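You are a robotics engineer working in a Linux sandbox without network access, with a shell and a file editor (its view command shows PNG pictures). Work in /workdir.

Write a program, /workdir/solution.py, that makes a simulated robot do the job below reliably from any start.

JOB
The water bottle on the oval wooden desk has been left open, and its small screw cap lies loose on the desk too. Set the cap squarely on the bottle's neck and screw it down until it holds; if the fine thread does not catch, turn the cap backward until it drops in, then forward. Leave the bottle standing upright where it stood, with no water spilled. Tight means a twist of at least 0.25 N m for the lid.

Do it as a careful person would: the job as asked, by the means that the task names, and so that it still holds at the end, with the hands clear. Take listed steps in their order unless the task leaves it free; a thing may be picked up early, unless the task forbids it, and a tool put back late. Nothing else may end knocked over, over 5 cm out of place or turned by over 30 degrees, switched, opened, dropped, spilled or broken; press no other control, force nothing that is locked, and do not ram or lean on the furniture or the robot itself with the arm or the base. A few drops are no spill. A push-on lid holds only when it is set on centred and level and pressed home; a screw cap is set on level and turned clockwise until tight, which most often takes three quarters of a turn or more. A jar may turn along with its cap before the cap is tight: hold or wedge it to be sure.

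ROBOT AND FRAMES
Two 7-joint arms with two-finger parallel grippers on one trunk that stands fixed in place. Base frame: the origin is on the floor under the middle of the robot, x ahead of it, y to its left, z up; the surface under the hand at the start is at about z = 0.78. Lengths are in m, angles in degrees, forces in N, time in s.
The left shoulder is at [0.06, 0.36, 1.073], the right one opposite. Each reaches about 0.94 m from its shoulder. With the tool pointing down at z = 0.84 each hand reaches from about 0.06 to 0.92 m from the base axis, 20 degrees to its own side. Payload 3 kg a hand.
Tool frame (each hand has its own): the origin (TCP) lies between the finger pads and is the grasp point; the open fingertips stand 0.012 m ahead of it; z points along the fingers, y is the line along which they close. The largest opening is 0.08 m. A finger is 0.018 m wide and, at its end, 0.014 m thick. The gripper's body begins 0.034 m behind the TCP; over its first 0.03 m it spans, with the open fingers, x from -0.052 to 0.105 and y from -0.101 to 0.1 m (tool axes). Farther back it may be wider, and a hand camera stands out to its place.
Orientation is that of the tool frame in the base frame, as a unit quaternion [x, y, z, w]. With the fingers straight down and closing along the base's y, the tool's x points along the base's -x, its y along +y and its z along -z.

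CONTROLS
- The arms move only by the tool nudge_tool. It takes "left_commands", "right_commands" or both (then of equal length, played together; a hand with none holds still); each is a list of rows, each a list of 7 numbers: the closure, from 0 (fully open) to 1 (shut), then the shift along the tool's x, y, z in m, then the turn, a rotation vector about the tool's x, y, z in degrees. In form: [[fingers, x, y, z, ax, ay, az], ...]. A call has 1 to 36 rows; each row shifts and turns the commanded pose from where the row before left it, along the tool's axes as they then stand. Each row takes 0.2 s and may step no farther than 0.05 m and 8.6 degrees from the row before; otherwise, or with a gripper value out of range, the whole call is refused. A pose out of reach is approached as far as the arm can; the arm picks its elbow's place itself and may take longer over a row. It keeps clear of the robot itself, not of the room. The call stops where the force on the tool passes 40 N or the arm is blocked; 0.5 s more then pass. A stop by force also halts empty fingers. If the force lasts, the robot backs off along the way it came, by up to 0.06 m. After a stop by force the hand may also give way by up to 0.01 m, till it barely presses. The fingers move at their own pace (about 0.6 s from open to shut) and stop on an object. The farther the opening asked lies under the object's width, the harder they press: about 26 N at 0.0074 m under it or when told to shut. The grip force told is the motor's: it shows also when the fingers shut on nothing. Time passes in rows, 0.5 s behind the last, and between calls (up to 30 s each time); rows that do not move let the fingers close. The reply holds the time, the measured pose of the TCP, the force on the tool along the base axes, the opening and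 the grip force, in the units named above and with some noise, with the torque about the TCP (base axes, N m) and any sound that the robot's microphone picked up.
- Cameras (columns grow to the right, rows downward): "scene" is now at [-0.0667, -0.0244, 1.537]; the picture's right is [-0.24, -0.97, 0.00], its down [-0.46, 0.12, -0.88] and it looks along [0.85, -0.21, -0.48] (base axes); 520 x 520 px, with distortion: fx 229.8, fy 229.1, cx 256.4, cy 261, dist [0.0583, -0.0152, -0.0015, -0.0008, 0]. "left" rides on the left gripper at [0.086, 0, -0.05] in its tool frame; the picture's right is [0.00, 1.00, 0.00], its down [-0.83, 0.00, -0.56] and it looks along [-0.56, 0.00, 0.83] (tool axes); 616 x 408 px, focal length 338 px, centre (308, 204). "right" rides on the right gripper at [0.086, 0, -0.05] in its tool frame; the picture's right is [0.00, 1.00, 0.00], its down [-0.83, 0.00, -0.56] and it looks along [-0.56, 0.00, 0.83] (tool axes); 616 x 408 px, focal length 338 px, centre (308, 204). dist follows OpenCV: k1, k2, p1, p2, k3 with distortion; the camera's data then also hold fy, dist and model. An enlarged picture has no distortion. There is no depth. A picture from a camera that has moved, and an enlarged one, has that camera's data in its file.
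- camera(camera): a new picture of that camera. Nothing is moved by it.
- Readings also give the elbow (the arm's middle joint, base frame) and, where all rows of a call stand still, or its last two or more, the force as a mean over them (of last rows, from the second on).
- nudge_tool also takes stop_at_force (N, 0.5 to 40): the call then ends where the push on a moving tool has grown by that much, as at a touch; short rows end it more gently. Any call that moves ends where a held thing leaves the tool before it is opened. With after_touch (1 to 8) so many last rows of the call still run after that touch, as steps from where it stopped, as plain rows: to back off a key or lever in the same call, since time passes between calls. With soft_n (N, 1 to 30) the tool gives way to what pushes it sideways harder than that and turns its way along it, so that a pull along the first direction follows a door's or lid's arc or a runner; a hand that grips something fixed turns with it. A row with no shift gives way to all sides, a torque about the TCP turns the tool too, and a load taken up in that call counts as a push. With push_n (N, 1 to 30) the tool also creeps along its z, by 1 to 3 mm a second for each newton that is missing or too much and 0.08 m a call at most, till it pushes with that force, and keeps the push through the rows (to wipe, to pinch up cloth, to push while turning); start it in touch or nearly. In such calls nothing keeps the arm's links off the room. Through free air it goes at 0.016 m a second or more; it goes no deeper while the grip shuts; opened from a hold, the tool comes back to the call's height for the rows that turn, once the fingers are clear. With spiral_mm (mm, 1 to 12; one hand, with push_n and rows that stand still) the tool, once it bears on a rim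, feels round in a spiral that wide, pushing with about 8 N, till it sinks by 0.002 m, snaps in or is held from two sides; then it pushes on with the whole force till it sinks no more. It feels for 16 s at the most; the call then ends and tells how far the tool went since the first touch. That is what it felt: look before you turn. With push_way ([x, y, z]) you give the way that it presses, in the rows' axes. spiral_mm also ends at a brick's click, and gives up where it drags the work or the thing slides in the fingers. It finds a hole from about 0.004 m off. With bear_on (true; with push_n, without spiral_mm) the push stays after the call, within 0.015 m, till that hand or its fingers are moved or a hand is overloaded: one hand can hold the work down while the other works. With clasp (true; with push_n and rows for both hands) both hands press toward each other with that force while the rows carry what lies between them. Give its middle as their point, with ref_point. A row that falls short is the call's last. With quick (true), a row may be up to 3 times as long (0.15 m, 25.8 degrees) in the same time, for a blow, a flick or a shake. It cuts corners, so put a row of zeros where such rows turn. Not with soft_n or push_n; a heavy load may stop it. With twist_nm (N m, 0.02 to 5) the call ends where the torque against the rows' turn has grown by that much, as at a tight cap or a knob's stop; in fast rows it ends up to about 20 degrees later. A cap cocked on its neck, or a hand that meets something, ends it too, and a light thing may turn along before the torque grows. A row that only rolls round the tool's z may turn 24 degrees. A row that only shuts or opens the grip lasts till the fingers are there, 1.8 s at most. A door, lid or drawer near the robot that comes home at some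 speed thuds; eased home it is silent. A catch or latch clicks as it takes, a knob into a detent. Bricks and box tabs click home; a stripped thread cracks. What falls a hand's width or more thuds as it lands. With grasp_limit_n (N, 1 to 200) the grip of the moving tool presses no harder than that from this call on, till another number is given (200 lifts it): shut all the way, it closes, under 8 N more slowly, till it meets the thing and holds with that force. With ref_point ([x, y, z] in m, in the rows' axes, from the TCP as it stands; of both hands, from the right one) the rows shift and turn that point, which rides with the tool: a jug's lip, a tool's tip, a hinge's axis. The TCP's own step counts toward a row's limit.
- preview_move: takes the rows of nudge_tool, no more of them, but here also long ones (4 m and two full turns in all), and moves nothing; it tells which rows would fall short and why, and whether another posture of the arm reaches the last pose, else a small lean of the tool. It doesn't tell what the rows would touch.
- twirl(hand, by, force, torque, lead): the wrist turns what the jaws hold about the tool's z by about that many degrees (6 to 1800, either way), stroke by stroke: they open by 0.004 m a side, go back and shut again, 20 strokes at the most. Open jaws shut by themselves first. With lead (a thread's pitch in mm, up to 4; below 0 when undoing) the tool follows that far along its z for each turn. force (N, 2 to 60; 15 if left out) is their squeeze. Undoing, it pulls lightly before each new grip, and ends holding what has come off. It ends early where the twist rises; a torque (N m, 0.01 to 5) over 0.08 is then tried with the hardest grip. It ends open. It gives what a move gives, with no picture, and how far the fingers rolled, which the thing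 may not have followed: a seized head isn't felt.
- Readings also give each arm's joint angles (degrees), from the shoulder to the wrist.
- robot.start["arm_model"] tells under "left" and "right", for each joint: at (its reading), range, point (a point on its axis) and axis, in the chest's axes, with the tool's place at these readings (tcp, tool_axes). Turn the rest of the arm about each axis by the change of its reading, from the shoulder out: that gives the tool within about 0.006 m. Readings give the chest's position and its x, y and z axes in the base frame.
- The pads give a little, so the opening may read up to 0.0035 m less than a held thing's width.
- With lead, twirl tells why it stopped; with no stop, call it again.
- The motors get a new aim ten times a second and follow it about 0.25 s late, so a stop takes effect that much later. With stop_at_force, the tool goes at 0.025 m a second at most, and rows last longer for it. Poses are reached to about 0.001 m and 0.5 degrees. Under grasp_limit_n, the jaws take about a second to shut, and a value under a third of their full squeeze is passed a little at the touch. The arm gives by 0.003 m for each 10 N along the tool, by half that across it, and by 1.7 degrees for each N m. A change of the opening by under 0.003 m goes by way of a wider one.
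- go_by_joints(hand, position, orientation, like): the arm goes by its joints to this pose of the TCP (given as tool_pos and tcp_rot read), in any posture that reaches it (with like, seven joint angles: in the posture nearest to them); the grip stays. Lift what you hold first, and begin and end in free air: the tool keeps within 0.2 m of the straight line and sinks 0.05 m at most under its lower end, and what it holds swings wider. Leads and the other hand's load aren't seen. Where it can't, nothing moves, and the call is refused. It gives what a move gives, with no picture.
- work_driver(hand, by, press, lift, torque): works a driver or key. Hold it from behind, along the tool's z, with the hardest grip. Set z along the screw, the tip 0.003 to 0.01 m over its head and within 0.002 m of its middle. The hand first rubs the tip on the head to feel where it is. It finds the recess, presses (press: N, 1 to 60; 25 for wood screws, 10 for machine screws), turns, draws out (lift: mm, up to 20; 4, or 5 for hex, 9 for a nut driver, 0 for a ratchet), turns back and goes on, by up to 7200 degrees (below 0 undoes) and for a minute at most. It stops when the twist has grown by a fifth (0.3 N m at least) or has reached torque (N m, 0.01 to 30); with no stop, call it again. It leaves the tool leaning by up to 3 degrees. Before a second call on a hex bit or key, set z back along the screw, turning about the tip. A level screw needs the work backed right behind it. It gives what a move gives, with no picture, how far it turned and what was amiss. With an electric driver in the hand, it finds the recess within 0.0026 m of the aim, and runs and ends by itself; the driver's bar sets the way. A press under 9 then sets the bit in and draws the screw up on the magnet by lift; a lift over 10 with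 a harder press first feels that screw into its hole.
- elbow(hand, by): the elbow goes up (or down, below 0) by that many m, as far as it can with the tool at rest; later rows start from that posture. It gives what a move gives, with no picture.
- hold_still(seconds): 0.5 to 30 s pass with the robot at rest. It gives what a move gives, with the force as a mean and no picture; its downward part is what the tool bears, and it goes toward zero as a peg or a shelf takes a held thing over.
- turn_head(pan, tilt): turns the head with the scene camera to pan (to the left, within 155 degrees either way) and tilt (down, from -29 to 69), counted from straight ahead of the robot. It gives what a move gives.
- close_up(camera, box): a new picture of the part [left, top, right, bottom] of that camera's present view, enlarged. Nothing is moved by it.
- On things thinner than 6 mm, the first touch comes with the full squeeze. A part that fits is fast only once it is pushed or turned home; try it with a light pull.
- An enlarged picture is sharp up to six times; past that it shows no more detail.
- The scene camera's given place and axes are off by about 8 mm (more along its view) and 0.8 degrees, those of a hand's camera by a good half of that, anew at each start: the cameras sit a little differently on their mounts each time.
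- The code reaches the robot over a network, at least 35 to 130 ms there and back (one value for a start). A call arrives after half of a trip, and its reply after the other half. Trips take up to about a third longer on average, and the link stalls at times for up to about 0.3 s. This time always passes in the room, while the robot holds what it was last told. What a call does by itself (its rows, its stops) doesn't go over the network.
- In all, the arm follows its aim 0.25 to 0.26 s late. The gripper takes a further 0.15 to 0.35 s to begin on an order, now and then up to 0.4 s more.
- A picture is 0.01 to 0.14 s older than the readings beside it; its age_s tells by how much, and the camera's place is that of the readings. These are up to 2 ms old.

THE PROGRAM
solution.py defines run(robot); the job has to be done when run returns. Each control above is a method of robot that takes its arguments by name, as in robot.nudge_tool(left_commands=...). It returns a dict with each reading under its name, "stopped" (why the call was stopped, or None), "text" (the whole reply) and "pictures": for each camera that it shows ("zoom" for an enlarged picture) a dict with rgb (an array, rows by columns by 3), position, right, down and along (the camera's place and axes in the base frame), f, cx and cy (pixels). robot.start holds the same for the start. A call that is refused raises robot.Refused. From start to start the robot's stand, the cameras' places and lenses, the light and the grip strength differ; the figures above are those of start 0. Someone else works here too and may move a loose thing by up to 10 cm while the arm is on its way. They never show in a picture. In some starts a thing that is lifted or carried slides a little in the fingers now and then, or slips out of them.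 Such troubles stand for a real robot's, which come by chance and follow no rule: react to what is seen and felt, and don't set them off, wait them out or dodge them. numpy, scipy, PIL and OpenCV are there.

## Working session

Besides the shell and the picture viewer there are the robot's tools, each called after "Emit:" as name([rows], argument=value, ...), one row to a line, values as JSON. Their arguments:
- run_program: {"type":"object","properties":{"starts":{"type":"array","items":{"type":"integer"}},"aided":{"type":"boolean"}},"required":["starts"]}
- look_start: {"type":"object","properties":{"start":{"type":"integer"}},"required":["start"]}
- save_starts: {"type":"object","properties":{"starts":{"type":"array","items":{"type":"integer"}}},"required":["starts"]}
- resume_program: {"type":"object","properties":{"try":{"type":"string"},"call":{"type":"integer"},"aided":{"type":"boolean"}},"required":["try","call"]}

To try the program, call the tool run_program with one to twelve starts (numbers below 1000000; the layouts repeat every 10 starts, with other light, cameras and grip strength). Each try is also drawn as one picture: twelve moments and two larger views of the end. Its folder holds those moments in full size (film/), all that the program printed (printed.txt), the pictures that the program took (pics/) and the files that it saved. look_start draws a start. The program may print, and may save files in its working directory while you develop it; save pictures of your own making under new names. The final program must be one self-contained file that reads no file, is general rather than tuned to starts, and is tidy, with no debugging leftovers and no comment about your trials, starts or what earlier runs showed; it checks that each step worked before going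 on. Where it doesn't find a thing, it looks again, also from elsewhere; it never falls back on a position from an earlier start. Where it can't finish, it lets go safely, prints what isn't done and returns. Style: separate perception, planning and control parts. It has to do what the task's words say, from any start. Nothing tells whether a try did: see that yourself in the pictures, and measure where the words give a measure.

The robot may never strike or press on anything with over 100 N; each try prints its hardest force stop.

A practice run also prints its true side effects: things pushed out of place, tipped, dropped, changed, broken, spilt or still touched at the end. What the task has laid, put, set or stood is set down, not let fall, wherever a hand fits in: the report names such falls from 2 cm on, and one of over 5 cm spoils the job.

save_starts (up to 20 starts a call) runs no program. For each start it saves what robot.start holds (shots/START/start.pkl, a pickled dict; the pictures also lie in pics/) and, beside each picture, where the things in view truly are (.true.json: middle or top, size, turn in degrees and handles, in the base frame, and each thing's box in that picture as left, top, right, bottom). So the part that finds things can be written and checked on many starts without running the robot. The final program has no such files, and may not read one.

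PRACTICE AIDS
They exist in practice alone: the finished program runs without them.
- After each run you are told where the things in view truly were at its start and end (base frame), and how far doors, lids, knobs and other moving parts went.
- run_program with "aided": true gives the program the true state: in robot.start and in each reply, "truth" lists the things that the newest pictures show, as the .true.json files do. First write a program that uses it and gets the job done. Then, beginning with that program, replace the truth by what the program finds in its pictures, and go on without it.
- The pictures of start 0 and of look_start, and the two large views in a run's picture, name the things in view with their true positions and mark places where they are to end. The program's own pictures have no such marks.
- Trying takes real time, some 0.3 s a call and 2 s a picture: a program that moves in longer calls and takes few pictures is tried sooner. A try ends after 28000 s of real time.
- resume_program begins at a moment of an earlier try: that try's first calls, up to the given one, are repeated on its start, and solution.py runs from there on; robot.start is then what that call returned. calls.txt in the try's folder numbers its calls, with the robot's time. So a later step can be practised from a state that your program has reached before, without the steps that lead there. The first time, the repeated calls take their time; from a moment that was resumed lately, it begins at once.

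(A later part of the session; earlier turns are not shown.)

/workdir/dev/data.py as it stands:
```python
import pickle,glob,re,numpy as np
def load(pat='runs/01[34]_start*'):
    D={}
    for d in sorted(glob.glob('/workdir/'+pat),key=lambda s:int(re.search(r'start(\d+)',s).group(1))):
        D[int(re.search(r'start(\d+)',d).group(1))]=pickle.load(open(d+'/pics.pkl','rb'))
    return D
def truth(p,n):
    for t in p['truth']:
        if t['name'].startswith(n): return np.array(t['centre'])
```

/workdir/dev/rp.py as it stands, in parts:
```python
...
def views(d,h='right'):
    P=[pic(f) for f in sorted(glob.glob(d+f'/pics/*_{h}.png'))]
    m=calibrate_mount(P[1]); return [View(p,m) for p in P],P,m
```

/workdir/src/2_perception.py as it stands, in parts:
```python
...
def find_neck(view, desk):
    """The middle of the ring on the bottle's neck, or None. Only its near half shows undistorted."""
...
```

```bash
cd /workdir && cat src/5_job.py; cat dev/trace.py dev/harness.py dev/hA.py dev/hB.py dev/key.py dev/build.sh dev/rp.py
```

```text
# ---------------------------------------------------------------- the job

ATTEMPTS = 6
GUARD_FORCE = 5
HOLD_FORCE = 15
FIRM_HOLD_FORCE = 28
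FULL_FORCE = 200
LOOSE_CLOSURE = 0.45
SEATED_DEPTH = 0.003
THREAD_START_TWIST = 0.08
SNUG_TWIST = 0.15
WANTED_TWIST = 0.38
LEAST_TWIST = 0.28


class Job:
    """The turner takes and turns the cap; the holder holds the bottle."""

    def __init__(self, robot):
        readings = dict(robot.start)
        self.hands = [Hand(robot, readings, name) for name in ("right", "left")]
        self.turner, self.holder = self.hands
        self.desk = DESK_GUESS
        self.neck = None            # the middle of the ring on the neck
        self.pick = None            # the hand, yaw, lean and place of the last pick
        self.offset = GRIP_POINT    # the middle of the cap in the turner's frame

    def attempt(self):
        """Do the job from whatever state an attempt before has left. Gives the twist reached."""
        self.clear_hands()
        if not self.retake_cap_on_neck():
            self.release_bottle()
            self.find_bottle()
            self.put_cap_down()
            self.fetch_cap()
            self.hold_bottle()
            self.seat_cap()
        self.screw_down()
        twist = self.tighten()
        self.inspect()
        return twist

    def clear_hands(self):
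        """Lift the hands that point down above the bottle; they keep the cap only if the neck doesn't."""
        for hand in self.hands:
            if hand.points_down:
                if hand.closure and (not hand.holds(CAP_RADIUS) or self.cap_is_seated()):
                    hand.grip(0)
                hand.rise(self.desk + TRAVEL_HEIGHT)

    # Looking

    def make_way_for(self, hand):
        other = self.holder if hand is self.turner else self.turner
        place, axes = other.parking(self.desk)
        if not other.points_down:
            other.swing(place, axes, other.first_posture)
        elif np.linalg.norm(other.place - place) > 0.02:
            other.move(place, axes)

    def sightings(self, find):
        """What find makes out from one lookout after the other."""
        for hand in (self.turner, self.holder):
            for place, axes in hand.lookouts(self.desk):
                self.make_way_for(hand)
                hand.move(place, axes)
                found = find(hand.look(), self.desk)
                if found is not None:
                    yield found

    def hover(self, neck, inward, height=TRAVEL_HEIGHT):
        axes = pointing_down(self.turner.yaw_at(neck, inward))
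        self.turner.move(self.turner.within_reach(at_height(neck, self.desk + height), axes), axes)

    def find_bottle(self):
        """Find the neck from afar, and confirm it from above."""
        for glimpse in self.sightings(find_neck):
            self.turner, self.holder = plan_roles(self.hands, glimpse)
            self.make_way_for(self.turner)
            self.hover(glimpse, 0, TRAVEL_HEIGHT + 0.02)
            neck = find_neck(self.turner.look(), self.desk)
            if neck is not None and distance(neck, glimpse) < 0.015:
                self.neck = neck
                return
        raise Trouble("the open bottle was not found")

    def check_neck(self, view):
        neck = find_neck(view, self.desk)
        if neck is None or distance(neck, self.neck) > 0.01:
            raise Trouble("the bottle is not where it was")
        self.neck = neck

    def check_grip(self, view):
        """Measure where the cap sits in the turner's fingers; it must be level and near their middle."""
        if not self.turner.holds(CAP_RADIUS):
            raise Trouble("the cap is not in the fingers")
        found = find_held_cap(view, self.offset)
        if found is None or np.abs(found[0] - GRIP_POINT).max() > 0.0055 or abs(found[1]) > 5:
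            raise Trouble("the cap does not sit squarely in the fingers")
        self.offset = found[0] * [1, 0, 1]

    def see_cap_on_neck(self):
        for inward in (60, 0, 120):
            self.hover(self.neck, inward)
            cap = find_cap_on_neck(self.turner.look(), self.neck)
            if cap is not None:
                return cap
        return None

    def held_cap(self):
        return self.turner.place + self.turner.axes @ self.offset

    def cap_is_seated(self):
        """Whether the cap in the turner's fingers is down over the neck."""
        cap = self.held_cap()
        depth = self.desk + RIM_HEIGHT - (cap[2] - CAP_HEIGHT / 2)
        return distance(cap, self.neck) < 0.012 and depth > SEATED_DEPTH

    # Fetching the cap

    def fetch_cap(self):
        """Take the cap with the turner upright; where that can't be done, first move it to where it can."""
        for _ in range(3):
            cap = next(self.sightings(find_cap), None)
            if cap is None:
                raise Trouble("the cap was not found")
            hand, yaw, lean = plan_pick((self.turner, self.holder), cap, self.neck)
            self.pick = hand, yaw, lean, cap
            self.take_cap(hand, pointing_down(yaw, lean), cap)
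            if hand is self.turner and lean == 0:
                self.offset = GRIP_POINT
                return
            self.put_cap_down()
        raise Trouble("the cap could not be brought within reach")

    def take_cap(self, hand, axes, cap):
        """Come down on the cap in stages, looking at each, feel for the desk, grip just above it and lift."""
        def above(height):
            return at_height(cap - axes @ GRIP_POINT, self.desk + height)

        def look_again():
            view = hand.look()
            if not view.shows(outline(view, CAP_OUTLINE, cap), margin=-10).all():
                return cap
            seen = find_cap(view, self.desk)
            if seen is None or distance(seen, cap) > 0.012:
                raise Trouble("the cap is not where it was")
            return seen

        self.make_way_for(hand)
        hand.grip(0, grasp_limit_n=FULL_FORCE)
        hand.move(hand.within_reach(above(TRAVEL_HEIGHT), axes), axes)
        for height in (0.13, 0.05, 0.025):
            cap = look_again()
            hand.move(hand.within_reach(above(height), axes), axes, stop_at_force=GUARD_FORCE)
        if not hand.feel_down(0.03, step=0.002):
            raise Trouble("the fingers did not find the desk")
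        self.desk = hand.place[2] + FINGERTIP * axes[2, 2] - PAD_CORNER[0] * abs(axes[2, 0])
        height = hand.place[2] - self.desk + 0.003
        hand.move(above(height), axes)
        cap = look_again()
        hand.move(above(height), axes)
        hand.grip(1)
        if not hand.holds(CAP_RADIUS):
            raise Trouble("the fingers missed the cap")
        hand.rise(self.desk + TRAVEL_HEIGHT)

    def put_cap_down(self):
        """If a hand holds the cap, set it on the desk where the turner can take it."""
        if not any(hand.holds(CAP_RADIUS) for hand in self.hands):
            return
        hand, yaw, lean, cap = self.pick
        axes = pointing_down(yaw, lean)
        place = plan_relay(hand, yaw, lean, self.turner, cap, self.neck) - axes @ GRIP_POINT
        self.make_way_for(hand)
        hand.move(hand.within_reach(at_height(place, self.desk + TRAVEL_HEIGHT), axes), axes)
        hand.move(at_height(place, self.desk + 0.035), axes, stop_at_force=GUARD_FORCE)
        if not hand.feel_down(0.03, step=0.002):
            raise Trouble("the cap did not come down on the desk")
        hand.grip(0)
        hand.rise(self.desk + TRAVEL_HEIGHT)

    # Holding the bottle

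    def hold_bottle(self):
        """Bring the holder round the bottle in stages, while the turner's camera watches the neck from above."""
        def checked_pose():
            view = self.turner.look()
            self.check_grip(view)
            self.check_neck(view)
            return self.holder.plan_hold(self.neck, self.desk)

        self.hover(self.neck, 30)
        self.holder.swing(*standing_off(*checked_pose()), HOLD_POSTURE)
        for gap, options in ((0.13, {}), (0.06, {"stop_at_force": TOUCH_FORCE}), (0, {"stop_at_force": TOUCH_FORCE})):
            place, axes = checked_pose()
            self.holder.move(place - gap * axes[:, 2], axes, **options)
        self.holder.grip(1, grasp_limit_n=HOLD_FORCE)
        if not self.holder.holds(BOTTLE_RADIUS):
            raise Trouble("the fingers missed the bottle")

    def release_bottle(self):
        """If the holder is at the bottle, open it and draw it back."""
        if self.holder.points_down:
            return
        place, axes = self.holder.plan_hold(self.neck, self.desk)
        self.holder.grip(0)
        if distance(self.holder.place, place) < 0.12:
            self.holder.move(place - 0.13 * axes[:, 2])
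        self.holder.move(*standing_off(place, axes))

    # Setting the cap on

    def seat_cap(self):
        """Centre the cap over the neck as the camera sees the two, and lower it on."""
        for inward in (125, 95, 155):
            self.hover(self.neck, inward, RIM_HEIGHT + 0.045)
            view = self.turner.look()
            self.check_grip(view)
            self.check_neck(view)
            above_rim = at_height(self.neck, self.desk + RIM_HEIGHT + CAP_HEIGHT / 2 + 0.005)
            self.turner.move(above_rim - self.turner.aim_axes @ self.offset, stop_at_force=GUARD_FORCE)
            self.check_grip(self.turner.look())
            self.turner.move(above_rim - self.turner.aim_axes @ self.offset)
            if self.press_in():
                return
            self.turner.rise(self.desk + TRAVEL_HEIGHT)
        raise Trouble("the cap does not go down over the neck")

    def press_in(self):
        """Lower the cap and press lightly; if it bears on the rim, feel round for the way in."""
        self.turner.feel_down(0.016, step=0.001)
        for options in ({"push_n": PRESS_FORCE}, {"push_n": 6, "spiral_mm": 4}):
            self.turner.play([STILL] * 5, **options)
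            self.check_grip(self.turner.look())
            if self.cap_is_seated():
                return True
        return False

    def retake_cap_on_neck(self):
        """Take up a cap that was left on the neck of the held bottle. Tells whether it is seated then."""
        if not self.holder.holds(BOTTLE_RADIUS) or self.turner.holds(CAP_RADIUS):
            return False
        cap = self.see_cap_on_neck()
        if cap is None:
            return False
        self.turner.move(cap + GRIP_POINT[2] * UP, stop_at_force=GUARD_FORCE)
        self.regrip(cap)
        if not self.press_in():
            raise Trouble("the cap lies askew on the neck")
        return True

    # Turning the cap

    def regrip(self, cap, roll=0):
        """Let the cap stand on the neck, and grip it anew in the middle of the fingers, rolled by so much."""
        hand = self.turner
        yaw = bearing(hand.aim_axes[:, 0], np.zeros(2))
        hand.grip(LOOSE_CLOSURE)
        for share in (0, 0.5, 1) if roll else (0,):
            axes = pointing_down(yaw - share * roll)
            hand.move(cap - axes @ GRIP_POINT, axes)
        hand.grip(1)
        self.offset = GRIP_POINT
        if not hand.holds(CAP_RADIUS):
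            raise Trouble("the fingers missed the cap on the neck")

    def turn_cap(self, angle, step, twist):
        """Turn by up to angle, stroke by stroke. Gives the angle turned and whether the twist ended it."""
        hand, way = self.turner, np.sign(step)
        turned, resisted = 0, False
        while turned < angle - abs(step) and not resisted:
            if hand.roll_room(way) < 2 * abs(step):
                self.regrip(self.held_cap(), -way * min(hand.roll_room(-way), 220))
            count = int(min(MOST_ROWS, min(hand.roll_room(way), angle - turned) / abs(step)))
            stroke, resisted = hand.roll(step, count, self.offset, twist)
            if not hand.holds(CAP_RADIUS) or (stroke < 1 and not resisted):
                raise Trouble("the cap does not turn")
            turned += stroke
        return turned, resisted

    def screw_down(self):
        """Turn back until the cap has dropped into the start of the thread, then forward until it is snug."""
        for _ in range(3):
            self.turn_cap(375, -3, THREAD_START_TWIST)
            turned, snug = self.turn_cap(600, ROW_TURN, SNUG_TWIST)
            down = self.held_cap()[2] < self.desk + CLOSED_CAP_HEIGHT + 0.002
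            if snug and (down or turned > 150):
                return
            if snug:    # it binds high up, so it is cocked
                self.turn_cap(turned, -3, 2 * SNUG_TWIST)
            self.regrip(self.held_cap())
        raise Trouble("the thread does not catch")

    def tighten(self):
        """Turn on in small steps until the two wrists feel the wanted twist. Gives the twist."""
        self.holder.grip(1, grasp_limit_n=FIRM_HOLD_FORCE)
        self.regrip(self.held_cap(), min(0, self.turner.roll_room(1) - 60))
        twists = []
        while len(twists) < 16 and max(twists, default=0) < WANTED_TWIST:
            self.turner.play([[0, 0, 0, 0, 0, 2.5]])
            twists.append((self.turner.read("ft_torque")[2] - self.holder.read("ft_torque")[2]) / 2)
        if np.mean(twists[-2:]) < LEAST_TWIST:
            raise Trouble("the cap does not get tight")
        return twists[-1]

    def inspect(self):
        """Let go of the cap and see that it is down; let go of the bottle and see that it stands."""
        self.clear_hands()
        cap = self.see_cap_on_neck()
        if cap is None or cap[2] > self.desk + CLOSED_CAP_HEIGHT + 0.0025:
            raise Trouble("the cap is not down on the neck")
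        self.release_bottle()
        if self.see_cap_on_neck() is None:
            raise Trouble("the bottle does not stand where it stood")


def run(robot):
    job = Job(robot)
    for _ in range(ATTEMPTS):
        try:
            twist = job.attempt()
        except (Trouble, robot.Refused) as trouble:
            print(f"Trouble: {trouble}.")
        else:
            print(f"Done: the cap is screwed down with {twist:.2f} N m, and the bottle stands in its place.")
            return
    for let_go in (job.clear_hands, job.release_bottle, job.put_cap_down):
        try:
            let_go()
        except (Trouble, robot.Refused) as trouble:
            print(f"Trouble in letting go: {trouble}.")
    print("Not done: the cap is not screwed tight on the bottle.")


# dev tracing
def _wrap(cls,name,show):
    f=getattr(cls,name)
    def g(self,*a,**k):
        r=f(self,*a,**k); show(self,r,a,k); return r
    setattr(cls,name,g)
_t=lambda j:round(j.turner.readings['time_s'])
_f=lambda v:str(np.round(np.array(v)*1e3,1).tolist()).replace(' ','')
_last=[GRIP_POINT]
def _g(j,r,a,k):
    if np.abs(j.offset-_last[0]).max()>0.0016: print('SLID',_t(j),_f(j.offset),end='; ')
    _last[0]=j.offset
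_wrap(Job,'check_grip',_g)
_wrap(Job,'take_cap',lambda j,r,a,k:print('pick',_t(j),a[0].name[0],round(a[0].read('gripper_force')),end='; '))
_wrap(Job,'press_in',lambda j,r,a,k:print('in',_t(j),_f(j.depth_on_neck()),end='; '))
_wrap(Job,'turn_cap',lambda j,r,a,k:print('turn',round(r[0]),'' if r[1] else 'free',end='; '))
_wrap(Job,'see_cap_on_neck',lambda j,r,a,k:print('see',r is not None and _f(r[2]),end='; '))
def _p(h,r,a,k):
    if 'spiral_mm' in k: print('spiral',h.readings['text'].split('first touch:')[-1][:28].strip(),bool(r),end='; ')
    elif r and 'torque' not in r and 'changed by' not in r: print('STOP',r[:90],end='; ')
_wrap(Hand,'play',_p)


# dev harness
_run=run
class _Proxy:
    def __init__(s,robot,start): s._r=robot; s.start=start
    def __getattr__(s,n): return getattr(s._r,n)
def _move_cap(j,dest):
    global plan_relay
    cap=next(j.sightings(find_cap)); dest=at_height(dest,cap[2])
    best=None
    for lean in (0,10,-10,20,-18,30):
        for h in j.hands:
            for inward in range(-100,191,5):
                yaw=h.yaw_at(dest,inward); ax=pointing_down(yaw,lean)
                if not -105<(bearing(h.shoulder,cap)-yaw)*h.side<195: continue
                g=min(h.bottle_gap(c,yaw,lean,j.neck) for c in(cap,dest)); r=min(h.spare_reach(c,ax) for c in(cap,dest))
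                if g>0.008 and r>0.004 and (best is None or (best[3]==lean and min(g,.03)>best[0])): best=(min(g,.03),h,yaw,lean)
    _,h,yaw,lean=best
    j.pick=h,yaw,lean,cap; j.take_cap(h,pointing_down(yaw,lean),cap)
    old=plan_relay; plan_relay=lambda *a:dest; j.put_cap_down(); plan_relay=old
def _handover(robot,j):
    for h in j.hands:
        o=[x for x in j.hands if x is not h][0]; j.make_way_for(o)
    print('\n== real run at',j.turner.readings['time_s'])
    _run(_Proxy(robot,dict(j.turner.readings)))
def run(robot):
    j=Job(robot); j.find_bottle()
    key=round(robot.start['right_tool_pos'][0]*1e4)%100000
    print('key',key)
    _move_cap(j,np.array(DEST.get(key,(0.8,0.1)),float)); _handover(robot,j)
DEST={5855: (0.79, 0.12), 5802: (0.83, 0.05), 5787: (0.72, -0.01), 5750: (0.8, 0.0), 6146: (0.6, 0.04), 6029: (0.76, 0.0)}
def _once(cls,name,before=None,after=None,nth=1):
    f=getattr(cls,name); n=[0]
    def g(self,*a,**k):
        n[0]+=1; me=n[0]==nth
        if me and before: before(self)
        r=f(self,*a,**k)
        if me and after: after(self)
        return r
    setattr(cls,name,g)
def _drop(j):
    h=j.turner; h.grip(0.8-0.25); h.grip(1); print('DROP at',_f(h.place),end='; ')
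def run(robot):
    case=CASE[round(robot.start['right_tool_pos'][0]*1e4)]; print('case',case)
    if case=='desk': _once(Job,'take_cap',after=_drop)
    if case=='moving':
        def d(j):
            h=j.turner; rows=h.rows_to(at_height(j.neck,1.043),h.aim_axes); h.play(rows[:1]); h.closure=0.55; h.play(rows[1:]); h.grip(1)
        _once(Job,'take_cap',after=d)
    if case=='overneck': _once(Job,'check_neck',after=_drop)
    if case=='held': _once(Job,'hold_bottle',after=_drop)
    if case=='low': _once(Job,'press_in',before=_drop)
    if case=='rim':
        def d(j): j.turner.move(j.turner.aim_place+[0.003,0,-0.002]); _drop(j)
        _once(Job,'press_in',before=d)
    _run(robot)
import pickle,sys
def keys(d):
    return {round(pickle.load(open(f'/workdir/shots/{s}/start.pkl','rb'))['right_tool_pos'][0]*1e4):v for s,v in d.items()}
if __name__=='__main__': print('CASE=',keys(eval(sys.argv[1])))
cd /workdir; cat src/[1-5]_*.py "$@" > solution.py; python3 -c "import ast;ast.parse(open('solution.py').read())"; wc -l solution.py
import glob,json,sys
exec(open('/workdir/src/1_head.py').read()+open('/workdir/src/2_perception.py').read()+open('/workdir/src/3_planning.py').read())
np.set_printoptions(linewidth=220,suppress=True,precision=2)
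def pic(f):
    j=json.load(open(f[:-4]+'.json')); j={k:(np.array(v) if isinstance(v,list) else v) for k,v in j.items()}
    j['rgb']=cv2.imread(f)[...,::-1]; return j
def views(d,h='right'):
    P=[pic(f) for f in sorted(glob.glob(d+f'/pics/*_{h}.png'))]
    m=calibrate_mount(P[1]); return [View(p,m) for p in P],P,m
```

```bash
cd /workdir && ls runs | tail -30; ls runs/022* | head; cat dev/ev7.py | head -60; cat dev/ev10.py
```

```text
017_start25
017_start27
017_start31
018_start27
018_start31
019_start31
020_start33
020_start34
020_start35
020_start36
020_start37
020_start38
020_start39
020_start40
020_start41
020_start42
020_start43
020_start44
021_start0
021_start1
021_start11
021_start2
021_start4
021_start7
022_start0
022_start1
022_start2
022_start3
022_start4
022_start5
runs/022_start0:
calls.txt
film
film.png
pics
printed.txt
solution.py

runs/022_start1:
calls.txt
from data import *
exec(open('../src/1_head.py').read()+open('../src/2_perception.py').read())
import perc,time
print(np.abs(CAMERA_AXES-perc.CAMERA_AXES).max())
np.set_printoptions(linewidth=220,suppress=True)
D=load(); MM=pickle.load(open('MM.pkl','rb'))
N=np.full(2,np.nan)
def st(name,R):
    R=np.array(R,float); print(name,'miss',np.isnan(R[...,0]).sum(0)); print(np.round(np.c_[np.nanmean(R,0),np.nanstd(R,0),np.nanmax(np.abs(R),0)],2))
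Rc=[];Rn=[];Rh=[];t=time.time()
for s,P in D.items():
    C=truth(P[1],'lid'); rc=[];rn=[];rh=[]
    for i,p in enumerate(P):
        if p['hand']!='right': continue
        v=View(p['pic'],MM[s])
        c=find_cap(v,0.78); n=find_neck(v,0.78); B=truth(p,'water'); B=truth(P[0],'water') if B is None else B
        f=lambda c,C:N if c is None else (v.tool_axes.T@np.r_[c[:2]-C[:2],0])[:2]*1e3
        if i<=5: rc.append(f(c,C))
        elif i>6 and c is not None: print('false cap',s,i,c)
        if i in(0,8,10,11,12): rn.append(f(n,B))
        elif n is not None and distance(n,B)>0.004: print('false neck',s,i,n)
        if 6<=i<=12:
            h=find_held_cap(v,GRIP_POINT); T=truth(p,'lid')
            rh.append(np.full(4,np.nan) if h is None or T is None else np.r_[(h[0]-p['pose'][1].T@(T-p['pose'][0]))*1e3,h[1]])
        if p['tag']=='seated': h=find_held_cap(v,GRIP_POINT); print('seated',np.round(h[0]*1e3,1),round(h[1],1),np.round(p['pose'][1].T@(truth(p,'lid')-p['pose'][0])*1e3,1))
        if p['tag']=='done' or (i==8 and s<3): print(p['tag'],find_cap_on_neck(v,at_height(B,0.9802)),B)
    Rc.append(rc);Rn.append(rn);Rh.append(rh)
st('cap',Rc);st('neck',Rn);st('held',Rh);print(time.time()-t)
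from rp import *
import re
def cov(v,n,r=0.008):
    top=at_height(n,0.996); on,ar=(outline(v,((x,0),),top) for x in (r,0.024))
    return np.percentile(sample(v.tint,on),25)-np.median(sample(v.tint,ar))
def hollow(v,c):
    top=c+UP*0.0065; a,b=(np.median(sample(v.red,outline(v,((x,0),),top))) for x in (0.008,0.0143))
    return a/b, np.median(sample(v.red,outline(v,((0.0128,0),),c)))/np.median(v.red), b/np.median(v.red)
O=[];C=[];H=[]
for d in sorted(glob.glob('/workdir/runs/020_*')+glob.glob('/workdir/runs/016_*')):
    V,P,m=views(d); n=find_neck(V[2],0.78); O.append(cov(V[2],n)); C.append([cov(v,n) for v in V[-2:]])
    c=find_cap(V[6],0.78); H.append([hollow(v,find_cap(v,0.78)) for v in V[3:8]])
print('open',np.array(O),'\ncapped',np.array(C).T); H=np.array(H); print('upright min',H.min(0).T,'max',H.max(0).T)
V,P,m=views('/workdir/runs/022_start1'); c=np.array([0.658,-0.073,0.7865])
print('hollow',np.array([hollow(v,c if find_cap(v,0.78) is None else find_cap(v,0.78)) for v in V[11:15]]).T)
for s,i,n in((2,11,(0.71,-0.1)),(3,15,(0.708,-0.051)),(4,17,(0.76,-0.1)),(5,17,(0.71,-0.1))):
    V,P,m=views(f'/workdir/runs/022_start{s}'); print(s,cov(V[i],np.array(n)),V[i].tool_place)
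```

```bash
cd /workdir/dev && cat > ev11.py <<'E'
from rp import *
R=[]
for d in sorted(glob.glob('/workdir/runs/020_*')+glob.glob('/workdir/runs/016_*')):
    V,P,m=views(d); n=find_neck(V[2],0.78)
    r=[find_neck(v,0.78) for v in V[-2:]]
    print(d[-7:],[None if x is None else np.round((x-n)[:2]*1e3,1).tolist() for x in r],end=' | ')
print()
for s,n in((2,(0.71,-0.1)),(3,(0.708,-0.051)),(4,(0.76,-0.1)),(5,(0.71,-0.1))):
    V,P,m=views(f'/workdir/runs/022_start{s}')
    print(s,len(V))
    for i,v in list(enumerate(V))[9:22]:
        x=find_neck(v,0.78); print('  ',i,np.round(v.tool_place,2),None if x is None else np.round((x[:2]-n)*1e3,1),end='')
    print()
E
python3 ev11.py
```

```text
start21 [[1.2, 4.6], [1.2, 4.5]] | start22 [[0.6, 5.5], [0.8, 5.9]] | start23 [[0.6, 5.8], [0.1, 6.1]] | start24 [[0.7, 4.6], None] | start25 [None, [-1.6, 3.5]] | start26 [[0.3, 5.0], [0.1, 5.0]] | start27 [[0.0, 4.4], [0.3, 5.2]] | start28 [[1.3, 4.5], [1.2, 5.2]] | start29 [None, None] | start30 [[0.6, 4.6], [0.5, 4.4]] | start31 [[0.8, 4.1], [0.1, 4.4]] | start32 [[1.1, 5.0], [-0.3, 5.2]] | start33 [[-0.6, 4.4], [-0.9, 5.4]] | start34 [[-0.5, 3.7], [-0.1, 5.0]] | start35 [[-0.5, 5.0], [-0.8, 4.9]] | start36 [[0.5, 4.7], [0.3, 4.6]] | start37 [[1.1, 4.8], [1.1, 4.6]] | start38 [[-0.9, 4.6], [0.8, 5.6]] | start39 [[1.2, 4.1], [1.0, 5.1]] | start40 [None, None] | start41 [[-0.5, 5.3], [-0.6, 5.2]] | start42 [[4.3, 5.7], [4.2, 6.7]] | start43 [[0.3, 3.6], [0.2, 4.1]] | start44 [[0.7, 5.0], [0.9, 5.4]] | 
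2 75
   9 [ 0.71 -0.1   1.04] [4.5 5. ]   10 [ 0.6  -0.05  1.15] [-2.9  2.2]   11 [ 0.71 -0.1   1.06] [5.7 2. ]   12 [ 0.6  -0.05  1.15] [-2.8  2. ]   13 [ 0.6  -0.05  1.15] [ 6.8 -3.1]   14 [ 0.6  -0.05  1.15] [5.6 0.9]   15 [ 0.6  -0.05  1.15] None   16 [ 0.6  -0.05  1.15] [-391.5  249. ]   17 [ 0.68 -0.27  1.15] [3.7 8.3]   18 [ 0.68 -0.27  1.15] None   19 [ 0.68 -0.27  1.15] [0.8 9.5]   20 [ 0.68 -0.27  1.15] [-0.5 -3.5]   21 [ 0.68 -0.27  1.15] [-311.2   28.3]
3 23
   9 [ 0.71 -0.05  1.04] [1.2 0.1]   10 [ 0.71 -0.05  1.04] [ 1. -0.]   11 [ 0.71 -0.05  1.04] [1.1 0. ]   12 [ 0.71 -0.05  1.04] [-8.9 -0.8]   13 [ 0.71 -0.05  1.04] [-1.1  7.8]   14 [ 0.71 -0.05  1.  ] None   15 [ 0.71 -0.05  1.04] [-0.4  8. ]   16 [ 0.71 -0.05  1.  ] None   17 [ 0.71 -0.05  1.04] [0.2 8.6]   18 [ 0.71 -0.05  1.  ] None   19 [ 0.71 -0.05  1.04] [0.7 8.2]   20 [ 0.71 -0.05  1.  ] None   21 [ 0.71 -0.05  1.04] [-0.3  8.3]
4 25
   9 [ 0.76 -0.1   1.04] [-0.9 -0.6]   10 [ 0.76 -0.1   1.04] [-0.7 -0.6]   11 [ 0.76 -0.1   1.04] [-0.8 -0.6]   12 [ 0.76 -0.1   1.04] [-0.9 -1. ]   13 [ 0.76 -0.1   1.01] [-0.5 -0.8]   14 [ 0.76 -0.1   1.01] None   15 [ 0.76 -0.1   1.04] [0.3 6.3]   16 [ 0.76 -0.1   0.99] None   17 [ 0.76 -0.1   1.04] [0.2 5.6]   18 [ 0.76 -0.1   1.  ] None   19 [ 0.76 -0.1   1.04] [0.3 6.4]   20 [ 0.76 -0.1   0.99] None   21 [ 0.76 -0.1   1.04] [-0.1  6.3]
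5 25
   9 [ 0.71 -0.1   1.04] [-0.1  0.7]   10 [ 0.71 -0.1   1.04] [0. 1.]   11 [ 0.71 -0.1   1.04] [-0.1  0.8]   12 [ 0.71 -0.1   1.04] [-1.3  0.3]   13 [ 0.71 -0.1   1.01] [-1. -0.]   14 [ 0.71 -0.1   1.01] None   15 [ 0.71 -0.1   1.04] [0.5 7.1]   16 [ 0.71 -0.09  0.99] None   17 [ 0.71 -0.1   1.04] None   18 [ 0.71 -0.09  0.99] None   19 [ 0.71 -0.1   1.04] [-0.6  7.6]   20 [ 0.71 -0.09  1.  ] None   21 [ 0.71 -0.1   1.04] None
```

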